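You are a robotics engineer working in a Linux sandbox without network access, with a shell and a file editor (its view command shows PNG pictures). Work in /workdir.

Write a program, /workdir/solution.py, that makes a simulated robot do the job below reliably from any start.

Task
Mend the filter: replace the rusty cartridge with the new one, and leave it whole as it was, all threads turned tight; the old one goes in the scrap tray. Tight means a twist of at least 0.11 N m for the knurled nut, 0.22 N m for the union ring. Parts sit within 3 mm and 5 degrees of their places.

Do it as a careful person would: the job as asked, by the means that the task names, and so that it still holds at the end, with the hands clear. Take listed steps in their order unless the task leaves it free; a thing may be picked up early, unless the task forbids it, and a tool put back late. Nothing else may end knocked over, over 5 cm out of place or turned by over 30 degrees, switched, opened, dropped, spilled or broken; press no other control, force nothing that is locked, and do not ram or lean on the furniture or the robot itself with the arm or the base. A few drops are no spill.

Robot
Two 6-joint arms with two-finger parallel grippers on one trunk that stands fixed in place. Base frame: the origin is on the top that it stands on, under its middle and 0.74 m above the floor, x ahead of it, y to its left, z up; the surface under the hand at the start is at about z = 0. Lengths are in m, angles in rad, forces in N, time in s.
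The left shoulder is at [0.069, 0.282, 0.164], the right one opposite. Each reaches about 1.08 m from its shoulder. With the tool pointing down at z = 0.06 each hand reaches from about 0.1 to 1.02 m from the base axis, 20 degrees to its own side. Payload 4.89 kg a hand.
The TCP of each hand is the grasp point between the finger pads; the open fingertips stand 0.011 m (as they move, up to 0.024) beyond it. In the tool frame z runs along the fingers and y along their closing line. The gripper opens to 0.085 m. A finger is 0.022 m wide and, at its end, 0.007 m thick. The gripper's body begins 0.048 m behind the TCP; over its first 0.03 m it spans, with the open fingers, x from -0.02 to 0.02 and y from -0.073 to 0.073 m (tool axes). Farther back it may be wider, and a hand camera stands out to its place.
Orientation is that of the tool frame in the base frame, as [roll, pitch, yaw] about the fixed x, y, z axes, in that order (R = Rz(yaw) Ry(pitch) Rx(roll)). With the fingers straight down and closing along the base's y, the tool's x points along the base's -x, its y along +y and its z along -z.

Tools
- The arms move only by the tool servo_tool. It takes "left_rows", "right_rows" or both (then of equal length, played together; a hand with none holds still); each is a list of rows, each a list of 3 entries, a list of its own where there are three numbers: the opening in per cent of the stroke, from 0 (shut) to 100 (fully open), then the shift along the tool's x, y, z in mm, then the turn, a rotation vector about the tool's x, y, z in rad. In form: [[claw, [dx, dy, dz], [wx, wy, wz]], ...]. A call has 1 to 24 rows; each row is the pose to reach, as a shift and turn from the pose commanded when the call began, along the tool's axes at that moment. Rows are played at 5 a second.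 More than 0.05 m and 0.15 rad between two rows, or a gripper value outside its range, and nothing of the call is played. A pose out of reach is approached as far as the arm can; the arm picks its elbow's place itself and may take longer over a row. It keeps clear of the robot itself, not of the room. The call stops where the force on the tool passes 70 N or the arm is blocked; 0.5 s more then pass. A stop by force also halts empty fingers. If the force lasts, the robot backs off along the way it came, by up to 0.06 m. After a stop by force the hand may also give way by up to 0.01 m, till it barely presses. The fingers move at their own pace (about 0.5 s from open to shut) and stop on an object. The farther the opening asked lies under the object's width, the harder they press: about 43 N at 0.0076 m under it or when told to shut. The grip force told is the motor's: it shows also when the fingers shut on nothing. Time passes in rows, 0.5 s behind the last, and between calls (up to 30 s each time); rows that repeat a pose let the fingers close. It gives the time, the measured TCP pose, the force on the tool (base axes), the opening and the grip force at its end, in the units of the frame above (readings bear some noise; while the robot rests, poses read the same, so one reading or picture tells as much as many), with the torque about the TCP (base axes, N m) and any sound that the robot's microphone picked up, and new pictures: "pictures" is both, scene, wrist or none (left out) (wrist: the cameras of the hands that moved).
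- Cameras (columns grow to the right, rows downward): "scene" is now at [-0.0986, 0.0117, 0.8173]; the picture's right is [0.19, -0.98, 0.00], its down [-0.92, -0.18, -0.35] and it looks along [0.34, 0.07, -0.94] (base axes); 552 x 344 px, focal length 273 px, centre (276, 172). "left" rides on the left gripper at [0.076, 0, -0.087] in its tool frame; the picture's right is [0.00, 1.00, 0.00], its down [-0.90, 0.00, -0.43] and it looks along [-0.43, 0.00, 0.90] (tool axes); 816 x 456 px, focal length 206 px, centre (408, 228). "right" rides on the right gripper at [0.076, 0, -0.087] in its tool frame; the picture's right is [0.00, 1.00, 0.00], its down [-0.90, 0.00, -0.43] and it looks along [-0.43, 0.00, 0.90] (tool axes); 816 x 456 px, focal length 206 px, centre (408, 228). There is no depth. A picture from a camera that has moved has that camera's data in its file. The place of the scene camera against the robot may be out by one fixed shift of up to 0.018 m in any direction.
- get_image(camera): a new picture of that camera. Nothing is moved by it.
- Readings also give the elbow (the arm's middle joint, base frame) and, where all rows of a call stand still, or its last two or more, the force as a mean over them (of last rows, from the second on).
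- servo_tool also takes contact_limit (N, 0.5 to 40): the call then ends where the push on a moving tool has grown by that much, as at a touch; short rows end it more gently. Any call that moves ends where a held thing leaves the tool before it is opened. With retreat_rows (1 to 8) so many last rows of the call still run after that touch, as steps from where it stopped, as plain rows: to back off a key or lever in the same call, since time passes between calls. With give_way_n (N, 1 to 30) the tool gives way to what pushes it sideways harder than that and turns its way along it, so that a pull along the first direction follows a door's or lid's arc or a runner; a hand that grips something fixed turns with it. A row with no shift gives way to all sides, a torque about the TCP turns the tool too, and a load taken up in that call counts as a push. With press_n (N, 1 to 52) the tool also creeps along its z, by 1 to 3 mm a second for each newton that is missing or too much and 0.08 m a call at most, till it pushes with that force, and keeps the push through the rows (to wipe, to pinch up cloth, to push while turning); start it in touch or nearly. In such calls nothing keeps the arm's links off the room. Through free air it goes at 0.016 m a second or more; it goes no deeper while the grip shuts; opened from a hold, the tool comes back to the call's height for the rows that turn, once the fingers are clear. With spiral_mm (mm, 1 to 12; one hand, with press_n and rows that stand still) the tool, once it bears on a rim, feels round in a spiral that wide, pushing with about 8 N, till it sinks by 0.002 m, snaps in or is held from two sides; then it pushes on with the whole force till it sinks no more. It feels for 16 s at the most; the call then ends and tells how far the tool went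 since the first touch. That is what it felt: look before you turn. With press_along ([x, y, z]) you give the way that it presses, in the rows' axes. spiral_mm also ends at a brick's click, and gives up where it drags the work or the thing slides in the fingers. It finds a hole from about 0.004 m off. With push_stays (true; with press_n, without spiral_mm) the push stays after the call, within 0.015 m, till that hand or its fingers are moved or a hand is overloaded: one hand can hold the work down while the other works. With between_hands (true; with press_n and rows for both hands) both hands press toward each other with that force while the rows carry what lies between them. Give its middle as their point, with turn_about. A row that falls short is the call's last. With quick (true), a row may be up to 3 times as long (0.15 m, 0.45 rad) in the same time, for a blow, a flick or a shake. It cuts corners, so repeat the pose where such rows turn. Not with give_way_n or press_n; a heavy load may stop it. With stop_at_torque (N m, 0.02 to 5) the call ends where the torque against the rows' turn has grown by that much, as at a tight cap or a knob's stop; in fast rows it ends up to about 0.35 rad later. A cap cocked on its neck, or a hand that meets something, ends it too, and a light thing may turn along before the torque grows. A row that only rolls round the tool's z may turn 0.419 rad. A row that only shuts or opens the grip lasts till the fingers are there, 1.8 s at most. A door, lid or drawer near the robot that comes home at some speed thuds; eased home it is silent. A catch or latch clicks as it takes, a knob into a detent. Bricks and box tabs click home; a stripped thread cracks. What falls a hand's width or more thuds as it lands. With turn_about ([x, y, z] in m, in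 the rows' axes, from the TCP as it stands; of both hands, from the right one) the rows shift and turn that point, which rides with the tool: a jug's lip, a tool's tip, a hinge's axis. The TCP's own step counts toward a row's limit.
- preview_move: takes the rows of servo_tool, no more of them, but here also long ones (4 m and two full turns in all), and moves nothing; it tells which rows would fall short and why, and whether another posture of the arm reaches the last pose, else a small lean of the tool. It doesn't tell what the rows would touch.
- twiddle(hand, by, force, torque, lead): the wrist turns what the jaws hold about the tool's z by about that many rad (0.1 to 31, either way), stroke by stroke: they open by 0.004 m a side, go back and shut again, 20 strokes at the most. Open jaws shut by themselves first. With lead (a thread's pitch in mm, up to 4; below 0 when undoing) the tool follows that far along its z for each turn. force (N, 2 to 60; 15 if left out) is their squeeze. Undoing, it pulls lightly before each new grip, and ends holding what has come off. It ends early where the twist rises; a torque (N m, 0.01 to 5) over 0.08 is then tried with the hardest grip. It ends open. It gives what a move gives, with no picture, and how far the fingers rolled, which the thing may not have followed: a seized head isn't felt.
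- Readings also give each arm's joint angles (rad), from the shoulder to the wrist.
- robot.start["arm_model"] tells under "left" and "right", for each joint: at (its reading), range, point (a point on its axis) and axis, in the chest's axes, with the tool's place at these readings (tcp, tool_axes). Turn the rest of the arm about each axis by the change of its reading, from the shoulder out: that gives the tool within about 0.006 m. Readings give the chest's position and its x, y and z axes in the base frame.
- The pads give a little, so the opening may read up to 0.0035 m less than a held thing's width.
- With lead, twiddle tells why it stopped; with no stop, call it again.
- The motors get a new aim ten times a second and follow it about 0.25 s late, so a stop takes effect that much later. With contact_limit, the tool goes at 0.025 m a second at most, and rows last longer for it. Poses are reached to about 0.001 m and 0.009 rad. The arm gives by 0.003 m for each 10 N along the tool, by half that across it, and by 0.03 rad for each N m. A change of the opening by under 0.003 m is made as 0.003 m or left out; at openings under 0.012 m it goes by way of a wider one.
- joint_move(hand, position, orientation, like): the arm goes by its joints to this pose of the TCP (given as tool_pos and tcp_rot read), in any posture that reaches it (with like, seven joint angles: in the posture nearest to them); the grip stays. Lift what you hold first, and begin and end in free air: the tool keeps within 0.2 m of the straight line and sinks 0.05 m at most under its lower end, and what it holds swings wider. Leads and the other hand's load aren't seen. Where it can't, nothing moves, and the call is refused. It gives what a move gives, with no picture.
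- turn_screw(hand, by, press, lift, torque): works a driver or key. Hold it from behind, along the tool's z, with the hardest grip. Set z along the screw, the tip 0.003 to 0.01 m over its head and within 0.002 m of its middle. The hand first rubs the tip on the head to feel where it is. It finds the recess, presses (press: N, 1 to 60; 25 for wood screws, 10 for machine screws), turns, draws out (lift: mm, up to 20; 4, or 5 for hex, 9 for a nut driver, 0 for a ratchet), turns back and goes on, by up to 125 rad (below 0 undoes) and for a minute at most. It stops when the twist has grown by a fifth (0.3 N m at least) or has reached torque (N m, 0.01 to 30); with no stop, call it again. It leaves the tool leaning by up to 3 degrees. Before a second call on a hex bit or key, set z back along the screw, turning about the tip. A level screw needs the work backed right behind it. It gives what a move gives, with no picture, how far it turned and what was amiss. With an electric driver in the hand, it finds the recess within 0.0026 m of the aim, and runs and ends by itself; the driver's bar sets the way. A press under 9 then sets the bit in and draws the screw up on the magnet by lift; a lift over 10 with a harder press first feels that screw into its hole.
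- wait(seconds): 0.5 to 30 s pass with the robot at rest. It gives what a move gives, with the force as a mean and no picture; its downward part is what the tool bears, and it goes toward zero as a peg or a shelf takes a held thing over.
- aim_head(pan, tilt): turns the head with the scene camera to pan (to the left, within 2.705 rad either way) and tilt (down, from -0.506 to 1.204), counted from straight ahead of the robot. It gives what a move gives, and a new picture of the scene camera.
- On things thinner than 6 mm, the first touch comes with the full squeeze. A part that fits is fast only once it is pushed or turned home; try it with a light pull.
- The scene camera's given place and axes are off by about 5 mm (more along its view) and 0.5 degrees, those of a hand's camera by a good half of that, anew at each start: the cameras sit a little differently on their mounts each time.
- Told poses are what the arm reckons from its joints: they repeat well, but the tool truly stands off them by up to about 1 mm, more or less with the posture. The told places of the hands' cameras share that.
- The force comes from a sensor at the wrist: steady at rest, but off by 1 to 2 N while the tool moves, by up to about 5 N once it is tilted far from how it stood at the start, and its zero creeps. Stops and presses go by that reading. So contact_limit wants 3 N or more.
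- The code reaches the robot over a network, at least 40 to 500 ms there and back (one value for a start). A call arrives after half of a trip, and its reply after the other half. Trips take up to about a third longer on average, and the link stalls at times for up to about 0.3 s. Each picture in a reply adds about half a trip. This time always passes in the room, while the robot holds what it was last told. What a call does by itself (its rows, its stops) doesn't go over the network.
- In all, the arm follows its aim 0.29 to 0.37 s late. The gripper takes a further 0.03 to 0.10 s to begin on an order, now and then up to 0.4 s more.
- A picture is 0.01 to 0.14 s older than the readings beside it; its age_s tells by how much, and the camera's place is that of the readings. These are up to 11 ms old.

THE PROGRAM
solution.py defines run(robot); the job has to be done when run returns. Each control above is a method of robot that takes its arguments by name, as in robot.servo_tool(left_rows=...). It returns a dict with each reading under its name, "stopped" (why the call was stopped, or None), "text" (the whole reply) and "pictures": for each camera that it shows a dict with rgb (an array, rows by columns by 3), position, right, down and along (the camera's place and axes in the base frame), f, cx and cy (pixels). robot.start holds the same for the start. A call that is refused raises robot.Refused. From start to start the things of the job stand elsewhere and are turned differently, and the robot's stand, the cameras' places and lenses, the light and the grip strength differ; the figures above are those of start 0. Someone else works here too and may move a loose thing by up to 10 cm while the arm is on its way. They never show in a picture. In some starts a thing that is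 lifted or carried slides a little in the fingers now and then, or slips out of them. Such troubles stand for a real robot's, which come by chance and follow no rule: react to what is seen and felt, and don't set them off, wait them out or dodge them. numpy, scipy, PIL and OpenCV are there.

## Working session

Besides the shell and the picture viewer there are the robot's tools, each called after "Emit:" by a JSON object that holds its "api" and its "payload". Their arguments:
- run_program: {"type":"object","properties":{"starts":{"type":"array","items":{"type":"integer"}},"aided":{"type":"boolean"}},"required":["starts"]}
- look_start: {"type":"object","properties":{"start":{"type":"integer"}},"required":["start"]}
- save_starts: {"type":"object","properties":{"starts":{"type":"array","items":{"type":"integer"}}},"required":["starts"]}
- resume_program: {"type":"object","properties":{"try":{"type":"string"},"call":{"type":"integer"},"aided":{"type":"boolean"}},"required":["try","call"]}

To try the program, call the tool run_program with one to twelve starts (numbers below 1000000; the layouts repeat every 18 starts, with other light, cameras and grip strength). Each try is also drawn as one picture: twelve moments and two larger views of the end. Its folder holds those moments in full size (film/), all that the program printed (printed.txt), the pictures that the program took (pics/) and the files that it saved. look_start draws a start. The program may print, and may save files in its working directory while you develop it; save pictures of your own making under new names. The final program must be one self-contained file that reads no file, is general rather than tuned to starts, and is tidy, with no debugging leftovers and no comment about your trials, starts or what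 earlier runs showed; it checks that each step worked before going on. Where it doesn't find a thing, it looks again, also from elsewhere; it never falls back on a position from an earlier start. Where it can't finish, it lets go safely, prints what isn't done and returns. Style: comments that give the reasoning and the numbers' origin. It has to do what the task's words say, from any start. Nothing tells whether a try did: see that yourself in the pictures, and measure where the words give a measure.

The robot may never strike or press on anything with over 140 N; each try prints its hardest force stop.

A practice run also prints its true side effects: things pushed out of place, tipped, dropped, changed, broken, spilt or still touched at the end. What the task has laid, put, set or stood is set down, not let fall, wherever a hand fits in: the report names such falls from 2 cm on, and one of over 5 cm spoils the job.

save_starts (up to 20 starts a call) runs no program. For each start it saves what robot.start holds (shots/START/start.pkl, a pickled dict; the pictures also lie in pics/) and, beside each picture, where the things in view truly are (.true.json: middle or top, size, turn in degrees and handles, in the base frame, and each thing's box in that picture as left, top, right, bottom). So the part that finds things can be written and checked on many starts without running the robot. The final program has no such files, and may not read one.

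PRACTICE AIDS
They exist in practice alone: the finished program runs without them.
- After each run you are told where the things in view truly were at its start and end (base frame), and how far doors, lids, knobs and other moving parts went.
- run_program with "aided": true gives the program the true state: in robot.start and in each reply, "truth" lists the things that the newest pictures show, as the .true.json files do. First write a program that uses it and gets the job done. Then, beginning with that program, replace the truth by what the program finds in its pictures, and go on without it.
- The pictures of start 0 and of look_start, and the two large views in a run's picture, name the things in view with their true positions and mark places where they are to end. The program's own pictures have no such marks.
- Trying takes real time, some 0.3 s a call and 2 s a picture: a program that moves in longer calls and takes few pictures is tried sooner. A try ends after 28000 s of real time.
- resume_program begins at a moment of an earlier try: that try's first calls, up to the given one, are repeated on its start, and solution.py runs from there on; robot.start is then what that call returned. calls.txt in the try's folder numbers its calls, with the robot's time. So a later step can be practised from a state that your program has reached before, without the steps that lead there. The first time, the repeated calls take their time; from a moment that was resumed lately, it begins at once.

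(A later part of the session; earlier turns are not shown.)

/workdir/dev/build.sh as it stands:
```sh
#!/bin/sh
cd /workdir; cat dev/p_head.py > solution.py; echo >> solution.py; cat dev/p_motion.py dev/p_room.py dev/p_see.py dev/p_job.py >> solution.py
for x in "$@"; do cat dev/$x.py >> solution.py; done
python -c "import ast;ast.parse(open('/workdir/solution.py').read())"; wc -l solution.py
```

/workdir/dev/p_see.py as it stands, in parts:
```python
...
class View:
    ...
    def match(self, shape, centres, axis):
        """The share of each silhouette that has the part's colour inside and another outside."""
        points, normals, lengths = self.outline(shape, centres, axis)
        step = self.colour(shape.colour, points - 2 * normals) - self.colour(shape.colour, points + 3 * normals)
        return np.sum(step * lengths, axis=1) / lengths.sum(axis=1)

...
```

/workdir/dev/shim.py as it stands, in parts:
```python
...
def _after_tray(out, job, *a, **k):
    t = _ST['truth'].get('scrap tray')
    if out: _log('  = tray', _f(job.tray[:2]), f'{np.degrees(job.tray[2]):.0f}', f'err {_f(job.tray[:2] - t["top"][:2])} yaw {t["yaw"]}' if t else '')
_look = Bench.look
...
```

```bash
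cd /workdir && sed -i 's/err {_f(job.tray\[:2\] - t\["top"\]\[:2\])}/err {_f(job.tray[:2] - (t.get("top") or t["centre"])[:2])}/' dev/shim.py && ls runs/014_start0 && cut -c1-170 runs/014_start0/log.txt | sed -n '1,330p' | sed 's/tilt0.00[0-9] //; s/^ *//' | grep -v '^travel' | head -c 24000
```

```text
calls.txt
film
film.png
log.txt
pics
printed.txt
replies.pkl
solution.py
survey()
fold_left_arm(0.0000)
#1 t2.2 l7  p[420.4 287.2 659.6] yaw0.002 w85.1/0 F[-0.1 -0.7 0.1] Tz-0.010 
#2 t4.8 r8 {'quick': True} p[239.9 -80.6 339.9] yaw-0.001 w85.1/0 F[0.4 -0.8 0.8] Tz0.000 
#3 picture 1
#4 t7.5 r6 {'quick': True} p[239.5 140.0 340.0] yaw-0.001 w85.1/0 F[0.8 -0.9 -0.2] Tz0.000 
#5 picture 2
seek_leaflet((view1,view2)) -> (0.7798,[344.4 153.6 3194.0]) 
seek blue 0.45 [195.0 143.0 65.0]
see_ports((view1,view2), [195.0 143.0 65.0]) -> -1.6260 
seek_tray((view1)) -> (0.9923,[213.4 -178.1 1578.7]) 
see_tray(view1) -> True 
= tray [213.4 -178.1] 90 err [3.4 1.9] yaw -90.0
seek white 0.99 [232.0 -26.0 37.5]
locate(new cartridge, view1) -> True 
= new cartridge [230.9 -27.4 37.5]  err [3.9 -2.4 -0.5] (truth#5 tilt 0)
fold_left_arm(1.2000)
#6 t13.1 l12  p[314.5 706.0 660.3] yaw1.201 w85.1/0 F[-0.2 0.2 0.0] Tz0.010 
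centre_on_filter(((blue,0.0000),(warm,0.1020)), 0.0650, (0.2150,0.2150), 0.0120)
#7 t15.2 r5 {'quick': True} p[194.5 143.1 215.3] yaw-1.254 w60.0/0 F[0.3 -1.3 0.3] Tz0.020 
#8 picture 3
#9 t17.8 r6 {'quick': True} p[194.6 143.1 215.3] yaw0.320 w60.0/0 F[0.4 -0.8 0.9] Tz0.000 
#10 picture 4
#11 t20.5 r6 {'quick': True} p[195.1 143.3 215.2] yaw1.891 w60.0/0 F[0.1 -0.6 -0.1] Tz0.000 
#12 picture 5
#13 t23.1 r6 {'quick': True} p[195.1 142.7 214.9] yaw-2.819 w60.0/0 F[0.2 -1.2 0.1] Tz0.010 
#14 picture 6
seek blue 0.50 [192.0 149.0 65.0]
= axis [190.5 149.7 0.0] mount [1.9 -0.5 -8.9 0.3 -0.6 -0.7] err [0.5 -0.3]
>> Done: find the things on the table.
remove(bowl)
undo(union ring)
approach(union ring, 1.3155)
#15 t26.5 r8 {'quick': True} p[183.0 121.4 254.3] yaw1.316 w85.1/0 F[0.5 -0.5 -0.2] Tz-0.010 
#16 t28.9 r7  p[183.2 120.1 254.4] yaw1.316 tilt0.876 w85.1/0 F[-1.2 -0.5 0.0] Tz-0.080 
#17 t34.6 r6 {'contact_limit': 8} p[182.9 120.7 134.1] yaw1.316 tilt0.874 w85.1/0 F[-1.4 -0.5 0.0] Tz-0.130 
#18 t38.2 r4 {'contact_limit': 8} p[187.9 140.1 71.3] yaw1.316 tilt0.874 w85.1/0 F[-1.0 -0.3 0.4] Tz-0.040 
#19 t39.7 r2  p[187.9 140.0 71.2] yaw1.316 tilt0.874 w73.3/0 F[-0.7 -0.6 0.4] Tz-0.010 
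#20 t41.1 r2  p[187.5 141.0 71.1] yaw1.316 tilt0.874 w73.3/0 F[-0.5 -1.0 0.8] Tz0.010 
#21 t42.6 r2  p[187.5 140.8 71.2] yaw1.316 tilt0.874 w58.9/37 F[-1.1 -4.3 2.8] Tz-0.120 
#22 t45.6 r10  p[197.6 144.7 71.9] yaw2.537 tilt0.876 w58.9/37 F[-4.5 -3.6 5.6] Tz-0.140 
undone 0.19 twist -0.197
#23 t49.3 r11  p[187.6 140.8 71.4] yaw1.313 tilt0.865 w73.0/0 F[-0.9 -0.2 -0.3] Tz-0.060 
#24 t50.7 r2  p[188.4 140.8 71.3] yaw1.313 tilt0.872 w73.0/0 F[-1.0 -0.1 0.1] Tz-0.080 
#25 t52.0 r2  p[187.4 140.8 71.7] yaw1.314 tilt0.874 w58.5/37 F[-3.8 0.7 1.1] Tz-0.060 
#26 t55.0 r10  p[197.8 144.7 72.1] yaw2.540 tilt0.876 w58.5/37 F[-4.2 -2.7 1.8] Tz-0.240 
undone 0.39 twist -0.192
#27 t58.3 r11  p[188.2 140.2 72.1] yaw1.314 tilt0.872 w72.6/0 F[-1.2 -0.2 0.1] Tz-0.100 
#28 t59.6 r2  p[188.3 140.1 71.8] yaw1.315 tilt0.872 w72.6/0 F[-1.2 -0.2 0.5] Tz-0.090 
#29 t61.2 r2  p[187.4 140.2 72.3] yaw1.316 tilt0.872 w58.5/38 F[-3.5 1.3 1.8] Tz-0.030 
#30 t64.1 r10  p[198.2 144.3 72.7] yaw2.539 tilt0.878 w58.5/38 F[-1.4 -1.4 5.3] Tz-0.200 
undone 0.58 twist -0.117
#31 t67.5 r11  p[188.2 140.4 72.2] yaw1.316 tilt0.871 w72.6/0 F[-0.9 -0.8 -0.3] Tz-0.030 
#32 t68.8 r2  p[188.2 140.4 72.0] yaw1.317 tilt0.869 w72.6/0 F[-0.4 -0.8 -0.1] Tz0.030 
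#33 t70.2 r2  p[187.7 141.1 72.6] yaw1.317 tilt0.869 w58.5/39 F[-0.8 -1.3 -0.2] Tz0.000 
#34 t73.1 r10  p[197.6 144.9 72.7] yaw2.540 tilt0.873 w58.5/39 F[-3.9 -2.2 1.6] Tz-0.190 
undone 0.78 twist -0.252
#35 t76.4 r11  p[187.8 140.7 72.3] yaw1.317 tilt0.880 w72.6/0 F[-0.7 -0.1 0.0] Tz-0.030 
#36 t77.8 r2  p[187.8 140.9 72.6] yaw1.318 tilt0.871 w72.6/0 F[-1.2 -0.4 -0.3] Tz-0.100 
#37 t79.1 r2  p[187.5 140.7 73.1] yaw1.318 tilt0.871 w58.9/39 F[-2.7 -1.9 1.3] Tz0.000 
#38 t82.0 r10  p[197.8 144.4 73.6] yaw2.535 tilt0.875 w58.9/40 F[-4.1 -2.7 3.5] Tz-0.160 
undone 0.97 twist -0.092
#39 t85.8 r11  p[187.7 140.4 73.6] yaw1.313 tilt0.871 w73.0/0 F[-1.4 -0.6 -0.5] Tz-0.110 
#40 t87.2 r2  p[187.7 140.4 73.4] yaw1.314 tilt0.871 w73.0/0 F[-1.6 -0.8 -0.4] Tz-0.140 
#41 t88.7 r2  p[187.5 140.8 73.9] yaw1.317 tilt0.871 w58.9/39 F[-5.7 -0.6 1.2] Tz-0.050 
#42 t91.6 r10  p[197.8 144.5 74.3] yaw2.540 tilt0.874 w58.9/39 F[-4.2 -2.2 3.8] Tz-0.170 
undone 1.17 twist -0.055
#43 t95.4 r11  p[188.4 140.4 73.8] yaw1.314 tilt0.874 w73.0/0 F[-1.0 -0.8 -0.5] Tz-0.060 
#44 t96.7 r2  p[188.8 140.3 73.6] yaw1.315 tilt0.873 w73.0/0 F[-1.1 -0.6 -0.6] Tz-0.090 
#45 t98.3 r2  p[187.5 140.7 73.9] yaw1.315 tilt0.874 w58.9/38 F[-1.4 -0.2 2.3] Tz-0.030 
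#46 t101.2 r10  p[197.7 144.8 74.4] yaw2.538 tilt0.876 w58.9/39 F[-0.7 -0.8 4.9] Tz-0.180 
undone 1.36 twist -0.090
#47 t104.7 r11  p[187.8 141.2 73.6] yaw1.315 tilt0.876 w73.0/0 F[-1.2 -1.0 0.2] Tz-0.070 
#48 t106.0 r2  p[187.9 141.1 73.3] yaw1.314 tilt0.876 w73.0/0 F[-1.4 -1.0 -0.2] Tz-0.080 
#49 t107.3 r2  p[187.4 140.7 73.6] yaw1.315 tilt0.876 w58.9/37 F[-3.6 1.5 0.6] Tz-0.080 
#50 t110.3 r10  p[197.8 144.6 74.2] yaw2.540 tilt0.873 w58.9/37 F[-1.2 2.4 0.8] Tz-0.250 
undone 1.56 twist -0.149
#51 t113.6 r11  p[188.6 139.8 74.6] yaw1.320 tilt0.868 w73.0/0 F[-1.3 -0.2 -0.1] Tz-0.100 
#52 t115.0 r2  p[187.4 140.6 74.3] yaw1.320 tilt0.868 w73.0/0 F[-0.7 -0.2 -0.1] Tz-0.020 
#53 t116.3 r2  p[187.5 140.5 74.7] yaw1.313 tilt0.869 w58.5/38 F[-3.5 -1.7 1.0] Tz-0.020 
#54 t119.3 r10  p[198.2 144.4 75.4] yaw2.538 tilt0.871 w58.5/38 F[-1.3 -1.4 3.5] Tz-0.190 
undone 1.75 twist -0.182
#55 t122.6 r11  p[187.9 140.2 74.7] yaw1.313 tilt0.872 w73.0/0 F[-1.2 -0.6 -0.7] Tz-0.100 
#56 t124.0 r2  p[188.0 140.0 74.6] yaw1.314 tilt0.873 w73.0/0 F[-1.5 -0.5 -0.4] Tz-0.110 
#57 t125.5 r2  p[187.5 140.1 74.9] yaw1.316 tilt0.873 w58.5/38 F[-3.8 -1.4 0.3] Tz0.020 
#58 t128.4 r10  p[198.2 144.0 75.3] yaw2.541 tilt0.874 w58.5/38 F[-0.6 -1.7 1.0] Tz-0.210 
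undone 1.95 twist -0.103
#59 t131.8 r11  p[188.3 141.0 75.1] yaw1.313 tilt0.871 w72.6/0 F[-0.5 -0.7 -0.7] Tz0.010 
#60 t133.1 r2  p[188.4 141.0 75.0] yaw1.312 tilt0.871 w72.6/0 F[-0.5 -0.8 -0.7] Tz0.000 
#61 t134.5 r2  p[187.7 141.3 75.4] yaw1.316 tilt0.873 w58.5/38 F[-2.2 1.9 -0.2] Tz-0.110 
#62 t137.4 r10  p[197.5 144.9 75.9] yaw2.543 tilt0.874 w58.5/38 F[-3.5 1.8 0.8] Tz-0.240 
undone 2.14 twist -0.242
#63 t141.2 r11  p[188.0 140.0 75.4] yaw1.318 tilt0.874 w72.6/0 F[-1.0 -0.6 -0.2] Tz-0.050 
#64 t142.5 r2  p[187.6 141.0 75.4] yaw1.319 tilt0.873 w72.6/0 F[-0.5 -1.1 0.1] Tz0.030 
#65 t143.8 r2  p[187.5 140.8 75.6] yaw1.322 tilt0.874 w58.9/39 F[-1.5 1.6 1.2] Tz0.050 
#66 t146.8 r10  p[197.8 144.5 76.1] yaw2.538 tilt0.874 w58.9/39 F[-3.3 -1.9 0.6] Tz-0.210 
undone 2.34 twist -0.270
#67 t150.1 r11  p[188.4 140.5 75.8] yaw1.313 tilt0.873 w73.0/0 F[-0.7 -0.5 -0.3] Tz-0.020 
#68 t151.5 r2  p[188.5 140.5 75.7] yaw1.314 tilt0.873 w73.0/0 F[-0.7 -0.5 -0.3] Tz-0.020 
#69 t153.0 r2  p[187.2 140.6 76.1] yaw1.316 tilt0.873 w58.9/39 F[-0.6 0.2 1.1] Tz0.010 
#70 t155.9 r10  p[198.1 144.6 76.7] yaw2.542 tilt0.875 w58.9/39 F[0.1 -1.2 0.8] Tz-0.290 
undone 2.53 twist -0.273
#71 t159.3 r11  p[188.5 140.1 76.7] yaw1.318 tilt0.876 w73.0/0 F[-1.4 -0.7 -0.1] Tz-0.120 
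#72 t160.6 r2  p[187.2 140.0 76.5] yaw1.317 tilt0.874 w73.0/0 F[-1.4 -0.7 0.2] Tz-0.090 
#73 t162.2 r2  p[187.3 140.1 76.8] yaw1.320 tilt0.874 w58.9/39 F[-4.3 -1.2 0.7] Tz-0.030 
#74 t165.1 r10  p[198.3 144.2 77.3] yaw2.537 tilt0.878 w58.9/40 F[-1.0 -3.0 3.8] Tz-0.220 
undone 2.73 twist -0.148
#75 t168.4 r11  p[188.2 140.9 76.2] yaw1.315 tilt0.871 w73.0/0 F[-0.6 -0.9 -0.3] Tz-0.020 
#76 t169.8 r2  p[188.2 140.9 76.3] yaw1.315 tilt0.871 w73.0/0 F[-0.9 -0.8 -0.4] Tz-0.040 
#77 t171.3 r2  p[187.7 141.0 76.6] yaw1.318 tilt0.873 w58.9/38 F[-1.5 2.4 0.0] Tz0.000 
#78 t174.3 r10  p[197.7 144.7 77.0] yaw2.535 tilt0.876 w58.9/38 F[-3.4 0.5 0.6] Tz-0.230 
undone 2.92 twist -0.197
is_fast()
#79 t176.0 r4  p[197.7 144.7 77.0] yaw2.535 tilt0.874 w58.9/38 F[-1.2 2.6 -8.3] Tz-0.230 
#80 t177.2 r1  p[197.7 144.7 77.0] yaw2.535 tilt0.876 w58.9/39 F[-3.2 0.6 0.6] Tz-0.230 
is_fast -> True 
#81 t180.9 r11  p[187.5 140.4 77.3] yaw1.320 tilt0.876 w73.0/0 F[-0.6 -1.0 0.0] Tz0.010 
#82 t182.3 r2  p[188.5 140.6 77.3] yaw1.311 tilt0.869 w73.0/0 F[-1.1 -0.9 -0.3] Tz-0.050 
#83 t183.6 r2  p[187.5 140.9 77.9] yaw1.312 tilt0.871 w58.9/38 F[-1.4 2.5 2.0] Tz-0.030 
#84 t186.5 r10  p[197.8 144.1 78.4] yaw2.537 tilt0.876 w58.9/38 F[-2.2 -0.4 3.7] Tz-0.180 
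undone 3.12 twist -0.137
is_fast()
#85 t188.3 r4  p[197.8 144.2 80.3] yaw2.539 tilt0.874 w58.9/38 F[-0.7 -1.5 0.1] Tz-0.150 
#86 t189.4 r1  p[198.0 144.5 78.3] yaw2.537 tilt0.874 w58.9/38 F[-1.4 -1.2 3.5] Tz-0.140 
is_fast -> False 
withdraw()
#87 t191.0 r2  p[198.1 144.2 77.0] yaw2.537 tilt0.874 w85.1/0 F[-0.4 -1.5 1.3] Tz-0.140 
#88 t192.5 r3  p[214.5 132.6 140.4] yaw2.537 tilt0.874 w85.1/0 F[-0.1 -1.9 0.3] Tz-0.170 
#89 t194.2 r4  p[215.3 133.4 249.7] yaw2.544 tilt0.867 w85.1/0 F[-0.1 -1.7 0.8] Tz-0.170 
#90 t196.6 r7  p[215.4 133.1 250.1] yaw2.538 w85.1/0 F[0.0 -1.2 0.2] Tz0.020 
lift_off(bowl)
#91 t198.4 r4 {'quick': True} p[190.2 149.4 227.4] yaw1.496 w66.5/0 F[0.1 -1.2 -0.2] Tz0.020 
#92 t202.0 r4 {'contact_limit': 5} p[190.3 149.7 159.8] yaw1.499 w66.5/0 F[0.3 -1.7 0.4] Tz0.030 
#93 t203.4 r2  p[190.3 149.7 160.0] yaw1.499 w43.7/35 F[0.1 -1.6 0.9] Tz0.020 
#94 t205.1 r4 {'contact_limit': 12} p[190.2 149.5 175.9] yaw1.499 w43.7/35 F[0.2 -0.9 -0.9] Tz0.020 
#95 t207.2 r6  p[190.4 149.4 291.3] yaw1.499 w43.7/35 F[0.3 -0.5 -0.3] Tz0.010 
set_aside(bowl)
free_spot(bowl) -> [390.0 -180.0 0.0] 
#96 t211.4 r15 {'quick': True} p[389.4 -180.1 139.3] yaw1.627 w43.7/35 F[-0.3 -0.5 -1.0] Tz0.040 
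lower(bowl, [390.0 -180.0 0.0])
#97 t215.1 r14 {'contact_limit': 4} p[390.1 -180.0 94.1] yaw1.627 w43.7/36 F[0.0 -0.9 1.4] Tz0.040 stopped in row 14 (right hand): the force on the tool c
lower -> True 
leave_standing(bowl, [390.0 -180.0 0.0])
#98 t216.6 r2  p[390.1 -180.0 94.1] yaw1.627 w66.5/0 F[-0.0 -0.6 0.6] Tz0.040 
#99 picture 7
#100 t218.6 r3  p[389.7 -179.7 174.1] yaw1.627 w66.5/0 F[0.5 -0.6 -1.1] Tz0.010 
seek blue 0.64 [389.2 -180.0 9.0]
locate(bowl, view7, [390.1 -180.0 0.0], 0.0000) -> True 
= bowl [389.7 -179.4 9.0]  err [0.7 0.6 0.0] (truth#100 tilt 0)
>> Done: take off the bowl.
remove(knurled nut)
centre_on_filter(((blue,0.0000),(warm,0.0165)), 0.1505, (0.2150,0.1950), 0.0040)
#101 t221.6 r10 {'quick': True} p[190.3 149.5 214.7] yaw-1.241 w60.4/0 F[0.2 -0.5 -0.2] Tz0.030 
#102 picture 8
#103 t224.2 r6 {'quick': True} p[190.8 149.6 194.0] yaw0.334 w60.4/0 F[0.2 -0.5 -0.2] Tz0.050 
#104 picture 9
#105 t226.9 r6 {'quick': True} p[190.6 149.5 214.9] yaw1.905 w60.4/0 F[0.0 -1.0 -0.2] Tz0.030 
#106 picture 10
#107 t229.6 r6 {'quick': True} p[190.6 149.8 194.8] yaw-2.812 w60.4/0 F[0.6 -1.1 0.3] Tz0.010 
#108 picture 11
seek blue 0.82 [190.5 149.7 150.5]
= axis [190.6 149.7 0.0] mount [1.8 -0.8 -12.8 -0.4 0.8 -0.0] err [0.6 -0.3]
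undo(knurled nut)
approach(knurled nut, -1.7346)
#109 t234.9 r18 {'quick': True} p[190.5 149.9 211.5] yaw-1.735 w44.5/0 F[0.3 -1.6 0.0] Tz0.020 
#110 t236.0 r1  p[190.7 150.0 210.6] yaw-1.735 w44.5/0 F[0.6 -1.5 0.4] Tz0.020 
#111 t238.2 r2 {'contact_limit': 8} p[190.8 149.9 180.9] yaw-1.735 w44.5/0 F[-0.1 -1.1 0.6] Tz0.030 
#112 t239.5 r2  p[190.7 149.8 181.0] yaw-1.735 w36.5/0 F[0.4 -0.8 0.3] Tz0.040 
#113 t240.8 r2  p[190.7 149.8 180.9] yaw-1.735 w36.5/0 F[0.2 -0.9 0.5] Tz0.040 
#114 t242.2 r2  p[190.2 150.1 181.1] yaw-1.735 w22.8/39 F[-2.4 -0.7 1.1] Tz-0.010 
#115 t245.9 r14  p[189.9 150.1 182.0] yaw-2.320 w22.8/38 F[0.2 -0.6 0.4] Tz0.010 
undone 0.91 twist -0.030
#116 t250.1 r15  p[190.2 150.3 181.8] yaw-1.735 w36.5/0 F[1.3 -0.7 -0.2] Tz0.040 
#117 t251.4 r2  p[190.5 149.1 181.7] yaw-1.734 w36.5/0 F[0.9 -0.8 0.3] Tz0.030 
#118 t252.8 r2  p[189.6 149.7 181.9] yaw-1.734 w22.8/40 F[-2.1 -4.2 0.9] Tz0.030 
#119 t256.5 r14  p[189.5 149.2 182.8] yaw-2.320 w22.8/39 F[-2.9 -1.8 0.7] Tz0.010 
undone 1.81 twist -0.020
#120 t260.8 r15  p[190.6 149.3 183.0] yaw-1.735 w36.9/0 F[0.2 -0.6 0.0] Tz0.010 
#121 t262.1 r2  p[190.5 150.4 182.7] yaw-1.737 w36.9/0 F[0.2 -0.3 0.4] Tz0.010 
#122 t263.4 r2  p[190.0 150.5 182.8] yaw-1.737 w22.8/39 F[-0.6 2.9 -0.4] Tz0.020 
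#123 t267.2 r14  p[190.2 150.7 183.7] yaw-2.318 w22.8/38 F[-0.8 3.4 0.6] Tz0.010 
undone 2.72 twist -0.000
#124 t271.7 r15  p[190.6 149.4 183.8] yaw-1.735 w36.9/0 F[0.3 -1.3 0.2] Tz0.020 
#125 t273.1 r2  p[190.6 149.4 183.9] yaw-1.733 w36.9/0 F[0.5 -1.2 0.1] Tz0.010 
#126 t274.6 r2  p[190.0 149.8 184.2] yaw-1.733 w22.8/39 F[-1.4 -3.7 1.1] Tz0.020 
#127 t278.4 r14  p[189.8 149.8 185.0] yaw-2.316 w22.8/39 F[-3.0 -1.8 1.0] Tz0.000 
undone 3.63 twist -0.009
#128 t282.5 r15  p[191.2 150.0 184.6] yaw-1.739 w36.9/0 F[0.8 -1.6 -0.2] Tz0.030 
#129 t283.8 r2  p[190.0 149.8 184.7] yaw-1.735 w36.9/0 F[0.4 -1.3 -0.3] Tz0.010 
#130 t285.4 r2  p[189.9 149.9 185.0] yaw-1.735 w22.8/38 F[-3.1 -1.4 0.3] Tz0.030 
#131 t289.2 r14  p[190.0 150.1 185.8] yaw-2.320 w22.8/38 F[-3.1 -1.9 0.6] Tz0.000 
undone 4.54 twist -0.008
#132 t293.4 r15  p[190.5 150.0 186.1] yaw-1.736 w36.9/0 F[0.3 -0.5 -0.2] Tz0.020 
#133 t294.8 r2  p[190.6 149.9 185.0] yaw-1.737 w36.9/0 F[0.4 -0.8 -0.1] Tz0.030 
#134 t296.1 r2  p[190.2 150.2 185.5] yaw-1.735 w22.4/37 F[-1.6 0.5 0.0] Tz0.030 
#135 t299.9 r14  p[190.1 150.1 186.3] yaw-2.320 w22.4/37 F[-3.5 -0.8 0.7] Tz-0.020 
undone 5.44 twist -0.048
#136 t304.0 r15  p[191.0 150.0 186.7] yaw-1.735 w36.5/0 F[0.0 -1.4 -0.3] Tz0.050 
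#137 t305.4 r2  p[191.0 150.0 186.7] yaw-1.734 w36.5/0 F[-0.2 -1.4 -0.2] Tz0.040 
#138 t306.9 r2  p[189.9 150.0 186.8] yaw-1.733 w22.4/38 F[0.4 2.2 -0.1] Tz0.030 
#139 t310.6 r14  p[190.0 149.7 187.4] yaw-2.318 w22.4/38 F[0.2 -1.0 0.7] Tz0.020 
undone 6.35 twist -0.019
is_fast()
#140 t312.4 r4  p[190.1 149.8 190.2] yaw-2.318 w22.4/39 F[0.3 -1.0 -0.1] Tz0.020 
#141 t313.5 r1  p[190.1 149.6 187.4] yaw-2.318 w22.4/38 F[0.3 -0.6 0.3] Tz0.010 
is_fast -> False 
lift_off(knurled nut)
#142 t314.9 r2  p[190.1 149.6 187.4] yaw-2.318 w22.4/38 F[0.2 -0.6 0.6] Tz0.010 
#143 t316.6 r4 {'contact_limit': 12} p[190.0 149.3 203.4] yaw-2.318 w22.4/38 F[0.6 -0.8 -0.8] Tz0.000 
#144 t317.8 r1  p[189.9 149.6 213.3] yaw-2.318 w22.4/38 F[0.1 -0.8 -0.7] Tz0.010 
set_aside(knurled nut)
free_spot(knurled nut) -> [150.0 20.0 0.0] 
#145 t320.6 r9 {'quick': True} p[150.5 19.8 71.0] yaw-3.121 w22.4/38 F[0.4 -0.8 -0.1] Tz0.060 
lower(knurled nut, [150.0 20.0 0.0])
#146 t324.2 r14 {'contact_limit': 4} p[149.8 20.0 26.3] yaw-3.130 w22.4/38 F[0.1 -1.1 1.2] Tz0.040 stopped in row 14 (right hand): the force on the tool c
lower -> True 
leave_standing(knurled nut, [150.0 20.0 0.0])
#147 t325.8 r2  p[149.8 20.0 26.3] yaw-3.130 w44.5/0 F[0.2 -1.1 0.5] Tz0.040 
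#148 picture 12
#149 t327.8 r3  p[149.7 19.6 106.1] yaw-3.130 w44.5/0 F[0.0 -1.7 0.0] Tz0.030 
seek warm 1.00 [150.4 19.4 6.0]
locate(knurled nut, view12, [149.8 20.0 0.0], 0.0000) -> True 
= knurled nut [149.3 19.6 6.0]  err [-0.7 -0.4 0.0] (truth#149 tilt 0)
>> Done: take off the knurled nut.
remove(end disc)
lift_off(end disc)
#150 t330.6 r9 {'quick': True} p[190.6 149.6 205.5] yaw1.496 w55.1/0 F[-0.3 -1.6 -0.1] Tz0.000 
#151 t332.9 r2 {'contact_limit': 5} p[190.8 149.9 171.4] yaw1.496 w55.1/0 F[0.2 -1.1 0.1] Tz0.040 
#152 t334.4 r2  p[190.6 149.9 171.4] yaw1.496 w33.4/38 F[-0.9 -0.4 0.2] Tz0.030 
#153 t336.2 r4 {'contact_limit': 12} p[190.6 149.4 187.8] yaw1.496 w33.4/38 F[-0.2 -0.5 -1.2] Tz0.010 
#154 t337.5 r2  p[190.6 149.5 212.5] yaw1.496 w33.4/39 F[0.4 -0.8 -0.1] Tz0.020 
set_aside(end disc)
free_spot(end disc) -> [90.0 140.0 0.0] 
#155 t340.3 r8 {'quick': True} p[90.0 140.0 70.8] yaw0.901 w33.4/38 F[0.3 -0.7 0.4] Tz0.020 
lower(end disc, [90.0 140.0 0.0])
#156 t343.9 r14 {'contact_limit': 4} p[89.9 140.4 25.2] yaw0.901 w33.4/39 F[0.1 -0.8 0.6] Tz0.010 stopped in row 14 (right hand): the force on the tool ch
lower -> True 
leave_standing(end disc, [90.0 140.0 0.0])
#157 t345.5 r2  p[89.9 140.4 25.2] yaw0.901 w55.1/0 F[0.1 -1.1 0.2] Tz0.000 
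#158 picture 13
#159 t347.5 r3  p[89.8 139.9 105.4] yaw0.901 w55.1/0 F[0.0 -0.9 0.0] Tz0.010 
seek blue 0.99 [91.1 141.0 4.5]
locate(end disc, view13, [89.9 140.4 0.0], 0.0000) -> True 
= end disc [91.0 140.9 4.5]  err [1.0 0.9 -0.5] (truth#159 tilt 0)
>> Done: take off the end disc.
remove(rusty cartridge)
lift_off(rusty cartridge)
#160 t350.4 r9 {'quick': True} p[191.5 149.6 196.2] yaw1.494 w52.4/0 F[0.4 -0.8 0.3] Tz0.020 
#161 t353.4 r3 {'contact_limit': 5} p[190.4 149.6 145.1] yaw1.494 w52.4/0 F[0.2 -0.8 0.1] Tz0.030 
#162 t354.9 r2  p[190.3 149.5 145.2] yaw1.494 w30.0/40 F[0.7 -0.9 0.7] Tz0.030 
#163 t356.6 r4 {'contact_limit': 12} p[190.3 149.3 160.4] yaw1.494 w30.0/40 F[0.4 -0.6 -0.8] Tz0.030 
#164 t358.6 r5  p[190.3 149.5 260.9] yaw1.494 w30.0/40 F[0.8 -1.4 -0.8] Tz0.030 
scrap()
#165 t363.0 r13 {'quick': True} p[212.9 -178.4 122.8] yaw1.662 w30.0/40 F[0.4 -0.9 -0.3] Tz0.010 
#166 picture 14
seek_tray((view14), [213.4 -178.1], (0.1300,0.1300)) -> (0.7640,[210.6 -184.1 1554.9]) 
see_tray(view14, near=True) -> True 
Traceback (most recent call last):
File "solution.py", line 1318, in run
_run(_Logged(robot))
~~~~^^^^^^^^^^^^^^^^
File "solution.py", line 1195, in run
job.attempt(*step)
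~~~~~~~~~~~^^^^^^^
File "solution.py", line 1169, in attempt
return step(*parts)
File "solution.py", line 1265, in wrapped
out = fn(*a, **k)
File "solution.py", line 1117, in remove
self.scrap()
~~~~~~~~~~^^
File "solution.py", line 1265, in wrapped
out = fn(*a, **k)
File "solution.py", line 913, in scrap
if over_tray(foot):
~~~~~~~~~^^^^^^
File "solution.py", line 900, in over_tray
if not self.see_tray(self.look(), near=True):
~~~~~~~~~~~~~^^^^^^^^^^^^^^^^^^^^^^^^
File "solution.py", line 1273, in wrapped
if after: after(out, *a, **k)
~~~~~^^^^^^^^^^^^^^
File "solution.py", line 1287, in _after_tray
if out: _log('  = tray', _f(job.tray[:2]), f'{np.degrees(job.tray[2]):.0f}', f'err {_f(job.tray[:2] - t["top"][:2])} yaw {t["yaw"]}' if t else '')
~^^^^^^^
KeyError: 'top'
```

```bash
cd /workdir && dev/build.sh shim
```

```text
1321 solution.py
```

Emit:
{"api": "run_program", "payload": {"starts": [1,4,7,9,10,15,16,0], "aided": true}}

```text
start 1: the program ran to its end; ended at 771 s after 415 calls; force stops 1, the hardest at 70 N; side effects: none; picture: runs/015_start1/film.png
truly, at the start (base frame, m): new cartridge middle [0.139, -0.001, 0.038], turned -95.0 degrees; end disc middle [0.19, 0.15, 0.15], turned -90.0 degrees; filter bowl middle [0.19, 0.15, 0.122], turned -90.0 degrees; knurled nut middle [0.19, 0.15, 0.161], turned -90.0 degrees; union ring middle [0.19, 0.15, 0.065], turned -90.0 degrees; rusty cartridge middle [0.19, 0.15, 0.109], turned -90.0 degrees; scrap tray top [0.259, 0.018, 0.004], turned 23.0 degrees; leaflet middle [0.497, 0.169, 0.133], turned -88.0 degrees; scrap tray middle [0.259, 0.018, 0.013], turned 23.0 degrees
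truly, at the end (base frame, m): new cartridge middle [0.19, 0.149, 0.108], turned -180.0 degrees; end disc middle [0.191, 0.15, 0.15], turned -90.0 degrees; filter bowl middle [0.19, 0.15, 0.122], turned -89.0 degrees; knurled nut middle [0.19, 0.15, 0.161], turned 21.0 degrees; union ring middle [0.19, 0.15, 0.065], turned -54.0 degrees; rusty cartridge middle [0.264, -0.005, 0.042], turned -85.0 degrees; scrap tray top [0.259, 0.018, 0.004], turned 23.0 degrees; scrap tray middle [0.259, 0.018, 0.013], turned 23.0 degrees; leaflet middle [0.497, 0.169, 0.133], turned -88.0 degrees
#304 Setback: the arm was stopped (stopped in row 4 (right hand): the force on the tool passed its limit at 70 N (the readings are from after the stop); the commanded pose is now the measured one).
#305 Setback: the bowl has slipped from the fingers.
end #415 t=771

start 4: the program ran to its end; ended at 763 s after 493 calls; force stops 0; side effects: none; picture: runs/015_start4/film.png
truly, at the start (base frame, m): new cartridge middle [0.257, 0.015, 0.038], turned -138.0 degrees; end disc middle [0.19, 0.1, 0.15], turned -90.0 degrees; filter bowl middle [0.19, 0.1, 0.122], turned -90.0 degrees; knurled nut middle [0.19, 0.1, 0.161], turned -90.0 degrees; union ring middle [0.19, 0.1, 0.065], turned -90.0 degrees; rusty cartridge middle [0.19, 0.1, 0.109], turned -90.0 degrees; scrap tray top [0.137, -0.104, 0.004], turned 2.0 degrees; leaflet middle [0.412, 0.178, 0.133], turned -85.0 degrees
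truly, at the end (base frame, m): new cartridge middle [0.19, 0.099, 0.109], turned -137.0 degrees; end disc middle [0.352, -0.128, 0.005], turned -99.0 degrees; filter bowl middle [0.31, -0.16, 0.056], turned -94.0 degrees; knurled nut middle [0.09, 0.141, 0.006], turned -81.0 degrees; union ring middle [0.31, -0.161, 0.009], turned -45.0 degrees; rusty cartridge middle [0.129, -0.107, 0.042], turned -99.0 degrees; scrap tray top [0.137, -0.104, 0.004], turned 2.0 degrees; scrap tray middle [0.137, -0.104, 0.013], turned 2.0 degrees; leaflet middle [0.412, 0.178, 0.133], turned -85.0 degrees
#255 Setback: the end disc could not be taken.
#302 Setback: the end disc could not be taken.
#349 Setback: the end disc could not be taken.
#396 Setback: the end disc could not be taken.
#443 Setback: the end disc could not be taken.
#490 Setback: the end disc could not be taken.
#490 Giving up: too many setbacks. Not done: fit the end disc; fit the knurled nut; fit the bowl; see that the rusty cartridge is in the tray.
end #493 t=763

start 7: the program ran to its end; ended at 974 s after 604 calls; force stops 3, the hardest at 70 N; side effects: none; picture: runs/015_start7/film.png
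truly, at the start (base frame, m): new cartridge middle [0.121, 0.226, 0.038], turned -33.0 degrees; end disc middle [0.09, 0.15, 0.15], turned -90.0 degrees; filter bowl middle [0.09, 0.15, 0.122], turned -90.0 degrees; knurled nut middle [0.09, 0.15, 0.161], turned -90.0 degrees; union ring middle [0.09, 0.15, 0.065], turned -90.0 degrees; rusty cartridge middle [0.09, 0.15, 0.109], turned -90.0 degrees; scrap tray top [0.153, -0.035, 0.004], turned -167.0 degrees; leaflet middle [0.397, 0.116, 0.133], turned -90.0 degrees
truly, at the end (base frame, m): new cartridge middle [0.09, 0.15, 0.109], turned 32.0 degrees; end disc middle [0.09, 0.149, 0.15], turned -91.0 degrees; filter bowl middle [0.09, 0.15, 0.122], turned -95.0 degrees; knurled nut middle [0.09, 0.15, 0.161], turned 33.0 degrees; union ring middle [0.09, 0.15, 0.065], turned -61.0 degrees; rusty cartridge middle [0.152, -0.037, 0.042], turned -63.0 degrees; scrap tray top [0.153, -0.035, 0.004], turned -167.0 degrees; scrap tray middle [0.153, -0.035, 0.013], turned -167.0 degrees; leaflet middle [0.397, 0.116, 0.133], turned -90.0 degrees
#260 Setback: the knurled nut has slipped from the fingers.
#354 Setback: the arm was stopped (stopped in row 4 (right hand): the force on the tool passed its limit at 70 N (the readings are from after the stop); the commanded pose is now the measured one).
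#355 Setback: the arm was stopped (stopped in row 1 (right hand): the force on the tool passed its limit at 70 N (the readings are from after the stop); the commanded pose is now the measured one).
#356 Setback: the arm was stopped (stopped in row 1 (right hand): the force on the tool passed its limit at 70 N (the readings are from after the stop); the commanded pose is now the measured one).
#357 Setback: the bowl has slipped from the fingers.
end #604 t=974

start 9: the program ran to its end; ended at 818 s after 435 calls; force stops 0; side effects: none; picture: runs/015_start9/film.png
truly, at the start (base frame, m): new cartridge middle [0.256, 0.18, 0.038], turned 127.0 degrees; end disc middle [0.19, 0.15, 0.15], turned -90.0 degrees; filter bowl middle [0.19, 0.15, 0.122], turned -90.0 degrees; knurled nut middle [0.19, 0.15, 0.161], turned -90.0 degrees; union ring middle [0.19, 0.15, 0.065], turned -90.0 degrees; rusty cartridge middle [0.19, 0.15, 0.109], turned -90.0 degrees; scrap tray top [0.21, -0.18, 0.004], turned -90.0 degrees; leaflet middle [0.488, 0.229, 0.133], turned -98.0 degrees
truly, at the end (base frame, m): new cartridge middle [0.19, 0.15, 0.108], turned 36.0 degrees; end disc middle [0.19, 0.151, 0.15], turned -90.0 degrees; filter bowl middle [0.19, 0.15, 0.122], turned -90.0 degrees; knurled nut middle [0.19, 0.15, 0.161], turned 22.0 degrees; union ring middle [0.19, 0.15, 0.065], turned -69.0 degrees; rusty cartridge middle [0.212, -0.176, 0.042], turned -91.0 degrees; scrap tray top [0.21, -0.18, 0.004], turned -90.0 degrees; scrap tray middle [0.21, -0.18, 0.013], turned -90.0 degrees
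end #435 t=818

start 10: the program ran to its end; ended at 807 s after 420 calls; force stops 0; side effects: none; picture: runs/015_start10/film.png
truly, at the start (base frame, m): new cartridge middle [0.118, 0.159, 0.038], turned -134.0 degrees; end disc middle [0.19, 0.15, 0.15], turned -90.0 degrees; filter bowl middle [0.19, 0.15, 0.122], turned -90.0 degrees; knurled nut middle [0.19, 0.15, 0.161], turned -90.0 degrees; union ring middle [0.19, 0.15, 0.065], turned -90.0 degrees; rusty cartridge middle [0.19, 0.15, 0.109], turned -90.0 degrees; scrap tray top [0.21, -0.18, 0.004], turned -90.0 degrees; leaflet middle [0.453, 0.218, 0.133], turned -93.0 degrees
truly, at the end (base frame, m): new cartridge middle [0.19, 0.149, 0.108], turned -64.0 degrees; end disc middle [0.19, 0.15, 0.15], turned -90.0 degrees; filter bowl middle [0.19, 0.15, 0.122], turned -90.0 degrees; knurled nut middle [0.19, 0.15, 0.161], turned 19.0 degrees; union ring middle [0.19, 0.15, 0.065], turned -96.0 degrees; rusty cartridge middle [0.21, -0.177, 0.042], turned -91.0 degrees; scrap tray top [0.21, -0.18, 0.004], turned -90.0 degrees; scrap tray middle [0.21, -0.18, 0.013], turned -90.0 degrees; leaflet middle [0.453, 0.218, 0.133], turned -93.0 degrees
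end #420 t=807

start 15: the program ran to its end; ended at 226 s after 116 calls; force stops 0; side effects: sf bowl is still touched; picture: runs/015_start15/film.png
truly, at the start (base frame, m): new cartridge middle [0.078, 0.138, 0.038], turned -15.0 degrees; end disc middle [0.19, 0.15, 0.15], turned -90.0 degrees; filter bowl middle [0.19, 0.15, 0.122], turned -90.0 degrees; knurled nut middle [0.19, 0.15, 0.161], turned -90.0 degrees; union ring middle [0.19, 0.15, 0.065], turned -90.0 degrees; rusty cartridge middle [0.19, 0.15, 0.109], turned -90.0 degrees; scrap tray top [0.246, 0.006, 0.004], turned 5.0 degrees; leaflet middle [0.489, 0.049, 0.133], turned -83.0 degrees; scrap tray middle [0.246, 0.006, 0.013], turned 5.0 degrees
truly, at the end (base frame, m): new cartridge middle [0.078, 0.138, 0.038], turned -15.0 degrees; end disc middle [0.19, 0.15, 0.15], turned -90.0 degrees; filter bowl middle [0.382, 0.351, 0.262], turned -85.0 degrees; knurled nut middle [0.19, 0.15, 0.161], turned -90.0 degrees; union ring middle [0.382, 0.351, 0.205], turned -54.0 degrees; rusty cartridge middle [0.19, 0.15, 0.109], turned -90.0 degrees; scrap tray top [0.246, 0.006, 0.004], turned 5.0 degrees; leaflet middle [0.489, 0.049, 0.133], turned -83.0 degrees
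#89 Setback: the bowl is still fast.
#114 Setback: the hand fell short of its goal.
#114 Giving up: row 1 steps farther than a row can; nothing moved. Not done: take off the bowl; take off the knurled nut; take off the end disc; take off the rusty cartridge; fit the new cartridge; fit the end disc; fit the knurled nut; fit the bowl; see that the rusty cartridge is in the tray.
#114 The hand could not be taken clear: row 1 steps farther than a row can; nothing moved.
end #114 t=226

start 16: the program ran to its end; ended at 926 s after 524 calls; force stops 0; side effects: none; picture: runs/015_start16/film.png
truly, at the start (base frame, m): new cartridge middle [0.077, 0.067, 0.038], turned 69.0 degrees; end disc middle [0.14, 0.15, 0.15], turned -90.0 degrees; filter bowl middle [0.14, 0.15, 0.122], turned -90.0 degrees; knurled nut middle [0.14, 0.15, 0.161], turned -90.0 degrees; union ring middle [0.14, 0.15, 0.065], turned -90.0 degrees; rusty cartridge middle [0.14, 0.15, 0.109], turned -90.0 degrees; scrap tray top [0.13, -0.077, 0.004], turned 83.0 degrees; leaflet middle [0.394, 0.267, 0.133], turned -69.0 degrees; scrap tray middle [0.13, -0.077, 0.013], turned 83.0 degrees
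truly, at the end (base frame, m): new cartridge middle [0.14, 0.15, 0.108], turned 55.0 degrees; end disc middle [0.14, 0.15, 0.15], turned -90.0 degrees; filter bowl middle [0.14, 0.15, 0.122], turned -90.0 degrees; knurled nut middle [0.14, 0.15, 0.161], turned 21.0 degrees; union ring middle [0.14, 0.15, 0.065], turned -57.0 degrees; rusty cartridge middle [0.129, -0.078, 0.042], turned -92.0 degrees; scrap tray top [0.13, -0.077, 0.004], turned 83.0 degrees; scrap tray middle [0.13, -0.077, 0.013], turned 83.0 degrees
end #524 t=926

start 0: the program ran to its end; ended at 829 s after 401 calls; force stops 0; side effects: none; picture: runs/015_start0/film.png
truly, at the start (base frame, m): new cartridge middle [0.227, -0.025, 0.038], turned -11.0 degrees; end disc middle [0.19, 0.15, 0.15], turned -90.0 degrees; filter bowl middle [0.19, 0.15, 0.122], turned -90.0 degrees; knurled nut middle [0.19, 0.15, 0.161], turned -90.0 degrees; union ring middle [0.19, 0.15, 0.065], turned -90.0 degrees; rusty cartridge middle [0.19, 0.15, 0.109], turned -90.0 degrees; scrap tray top [0.21, -0.18, 0.004], turned -90.0 degrees; leaflet middle [0.436, 0.163, 0.133], turned -87.0 degrees
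truly, at the end (base frame, m): new cartridge middle [0.19, 0.149, 0.108], turned -18.0 degrees; end disc middle [0.19, 0.15, 0.15], turned -90.0 degrees; filter bowl middle [0.19, 0.15, 0.122], turned -90.0 degrees; knurled nut middle [0.19, 0.15, 0.161], turned 20.0 degrees; union ring middle [0.19, 0.15, 0.065], turned -66.0 degrees; rusty cartridge middle [0.214, -0.178, 0.042], turned -73.0 degrees; scrap tray top [0.21, -0.18, 0.004], turned -90.0 degrees; scrap tray middle [0.21, -0.18, 0.013], turned -90.0 degrees; leaflet middle [0.436, 0.163, 0.133], turned -87.0 degrees
end #401 t=829
```

```bash
cd /workdir && cat > dev/lg.sh <<'E'
#!/bin/sh
# lg.sh run from to  : compact log between call numbers
awk -v a="$2" -v b="$3" '{ if (match($0,/#[0-9]+ /) && $1 ~ /^#/) n=substr($1,2)+0; if (n>=a && n<=b) print }' /workdir/runs/$1/log.txt | sed "s/tilt0.00[0-9] //; s/^ *//; s/{'quick': True}/Q/; s/{'contact_limit': \([0-9]*\)}/CL\1/; s/{'stop_at_torque': \([0-9.]*\)}/ST\1/; s/stopped in row \([0-9]*\) (right hand): /STOP\1 /; s/the force on the tool //" | grep -v '^travel\|^withdraw' | cut -c1-${4:-130}
E
chmod +x dev/lg.sh; dev/lg.sh 015_start1 290 325
```

```text
#290 t517.1 r1  p[310.0 198.6 123.7] yaw1.563 w43.7/30 F[-0.5 0.2 -1.7] Tz-0.010 
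#291 t520.3 r12 Q p[189.9 148.7 290.7] yaw1.499 w43.7/30 F[-0.8 -0.5 -0.9] Tz0.020 
slide(bowl, 0.0011)
#292 picture 35
slide -> -0.0057 
#293 t521.4 r1  p[189.8 148.9 273.1] yaw1.499 w43.7/30 F[-0.3 0.0 -0.4] Tz0.010 
#294 t522.3 r1  p[189.6 149.9 272.9] yaw1.499 w43.7/30 F[-0.4 0.0 -0.7] Tz0.010 
#295 t523.2 r1  p[189.6 149.9 272.9] yaw1.499 w43.7/30 F[-0.3 -0.1 -0.8] Tz0.010 
#296 t524.1 r1  p[190.0 148.9 273.9] yaw1.489 w43.7/30 F[-0.7 -0.5 -0.6] Tz0.000 
#297 t525.0 r1  p[189.7 149.4 273.4] yaw1.500 w43.7/30 F[0.4 -0.2 -1.0] Tz0.000 
#298 t530.5 r24 CL8 p[189.8 149.6 179.1] yaw1.500 w43.7/30 F[0.0 -0.3 -0.2] Tz0.010 
#299 t532.6 r8 CL8 p[189.9 149.8 160.3] yaw1.500 w43.7/30 F[-0.3 -0.2 1.6] Tz0.020 STOP7 changed by as much as was asked; the comm
#300 t550.0 r2 {'press_n': 6, 'spiral_mm': 3} p[189.8 148.7 160.1] yaw1.451 tilt0.021 w43.7/30 F[-0.5 -0.1 5.0] Tz0.010 
#301 t551.1 r3 CL8 p[189.9 148.7 160.0] yaw1.451 tilt0.021 w43.7/30 F[-0.3 -0.2 1.2] Tz0.010 STOP3 changed by as much as was asked
#302 t568.4 r2 {'press_n': 6, 'spiral_mm': 4} p[190.1 147.6 159.8] yaw1.441 tilt0.032 w43.1/30 F[-0.5 -0.5 5.0] Tz0.030 
#303 t569.6 r3 CL8 p[189.8 147.4 159.8] yaw1.441 tilt0.032 w43.1/29 F[-0.2 -0.6 1.3] Tz0.000 STOP3 changed by as much as was asked
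#304 t571.0 r7  p[189.3 145.8 184.6] yaw1.439 tilt0.029 w42.8/36 F[-0.7 -0.6 -1.5] Tz-0.010 STOP4 passed its limit at 70 N (the re
!! Setback the arm was stopped (STOP4 passed its limit at 70 N (the readings are from after the stop); the commanded pose is now t
>> Setback: the arm was stopped (STOP4 passed its limit at 70 N (the readings are from after the stop); the commanded pose is now 
recover()
#305 t572.1 r1  p[189.2 145.6 215.2] yaw1.439 tilt0.030 w31.9/0 F[0.0 -0.5 0.3] Tz0.010 STOP1 the held thing left the tool; the co
!! Setback the bowl has slipped from the fingers
>> Setback: the bowl has slipped from the fingers.
recover()
#306 t573.5 r2  p[189.2 145.6 214.9] yaw1.439 tilt0.027 w45.9/0 F[0.3 -0.2 0.4] Tz0.010 
#307 t574.6 r2  p[189.2 145.5 250.2] yaw1.494 w45.9/0 F[-0.2 0.0 -1.1] Tz0.000 
#308 t575.5 r1  p[189.2 145.4 250.1] yaw1.494 w45.9/0 F[-0.1 0.2 -1.0] Tz-0.010 
find((bowl,rusty cartridge))
#309 t576.4 r1 Q p[189.9 149.2 240.1] yaw1.573 w60.1/0 F[0.7 -0.4 0.2] Tz0.000 
#310 picture 36
on_filter(bowl, view36) -> True 
seek warm 0.91 [265.0 -9.0 37.5]
seek warm 0.92 [263.0 -7.0 41.5]
locate(rusty cartridge, view36, [265.0 -9.0 37.5], 0.0040) -> True 
= rusty cartridge [263.6 -8.3 41.5]  err [-0.4 -3.3 -0.5] (truth#310 tilt 0)
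locate(rusty cartridge, view36) -> True 
= rusty cartridge [263.6 -8.3 41.5]  err [-0.4 -3.3 -0.5] (truth#310 tilt 0)
install(bowl)
see_scrap()
#311 t579.5 r10 Q p[239.8 -80.6 339.2] yaw-0.001 w60.1/0 F[-0.2 -0.1 -1.0] Tz0.000 
#312 picture 37
seek_tray((view37)) -> (0.9946,[256.5 18.1 403.6]) 
see_tray(view37) -> True 
= tray [256.5 18.1] 23 err [-2.5 0.1] yaw 23.0
seek warm 0.88 [263.5 -5.9 41.5]
locate(rusty cartridge, view37, [256.5 18.1 403.6], 0.0040) -> True 
= rusty cartridge [262.9 -3.7 41.5]  err [-1.1 1.3 -0.5] (truth#312 tilt 0)
do_up(union ring, None)
approach(union ring, 1.9582)
#313 t582.2 r7 Q p[201.4 122.5 253.3] yaw1.962 w85.3/0 F[-0.2 -0.5 -0.6] Tz0.010 
#314 t584.3 r7  p[200.3 122.4 254.2] yaw1.956 tilt0.876 w85.3/0 F[0.7 -3.2 3.5] Tz-0.020 
#315 t589.8 r6 CL8 p[201.1 122.2 134.6] yaw1.958 tilt0.876 w85.3/0 F[0.9 -2.9 3.3] Tz0.010 
#316 t592.9 r4 CL8 p[193.5 140.1 77.4] yaw1.956 tilt0.876 w85.3/0 F[0.9 -2.4 4.2] Tz0.040 
#317 t594.0 r2  p[193.2 141.0 77.0] yaw1.956 tilt0.867 w73.2/0 F[0.1 -2.5 4.2] Tz-0.050 
#318 t595.1 r2  p[193.2 141.0 77.0] yaw1.956 tilt0.867 w73.2/0 F[0.2 -2.4 4.3] Tz-0.030 
#319 t596.3 r2  p[193.4 141.0 77.5] yaw1.964 tilt0.874 w58.9/32 F[-0.5 0.9 4.5] Tz-0.040 
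#320 t598.6 r8 ST0.264 p[184.2 141.9 77.4] yaw0.971 tilt0.876 w58.9/32 F[0.1 -2.3 7.7] Tz0.290 
undone 3.00 twist 0.340
#321 t601.7 r9  p[193.9 141.2 76.5] yaw1.967 tilt0.875 w72.8/0 F[0.1 -2.6 3.5] Tz-0.070 
#322 t602.8 r2  p[193.7 139.9 76.5] yaw1.956 tilt0.873 w72.8/0 F[0.6 -2.6 3.7] Tz-0.020 
#323 t604.3 r2  p[193.7 140.6 77.5] yaw1.956 tilt0.873 w58.3/32 F[2.7 -3.1 3.6] Tz0.010 
#324 t606.6 r8 ST0.264 p[184.1 141.6 77.3] yaw0.971 tilt0.875 w58.3/32 F[-1.3 -3.1 7.5] Tz0.270 
undone 2.84 twist 0.302
#325 t609.8 r9  p[193.1 140.6 77.4] yaw1.960 tilt0.872 w72.8/0 F[1.4 -2.3 4.7] Tz0.070 
```

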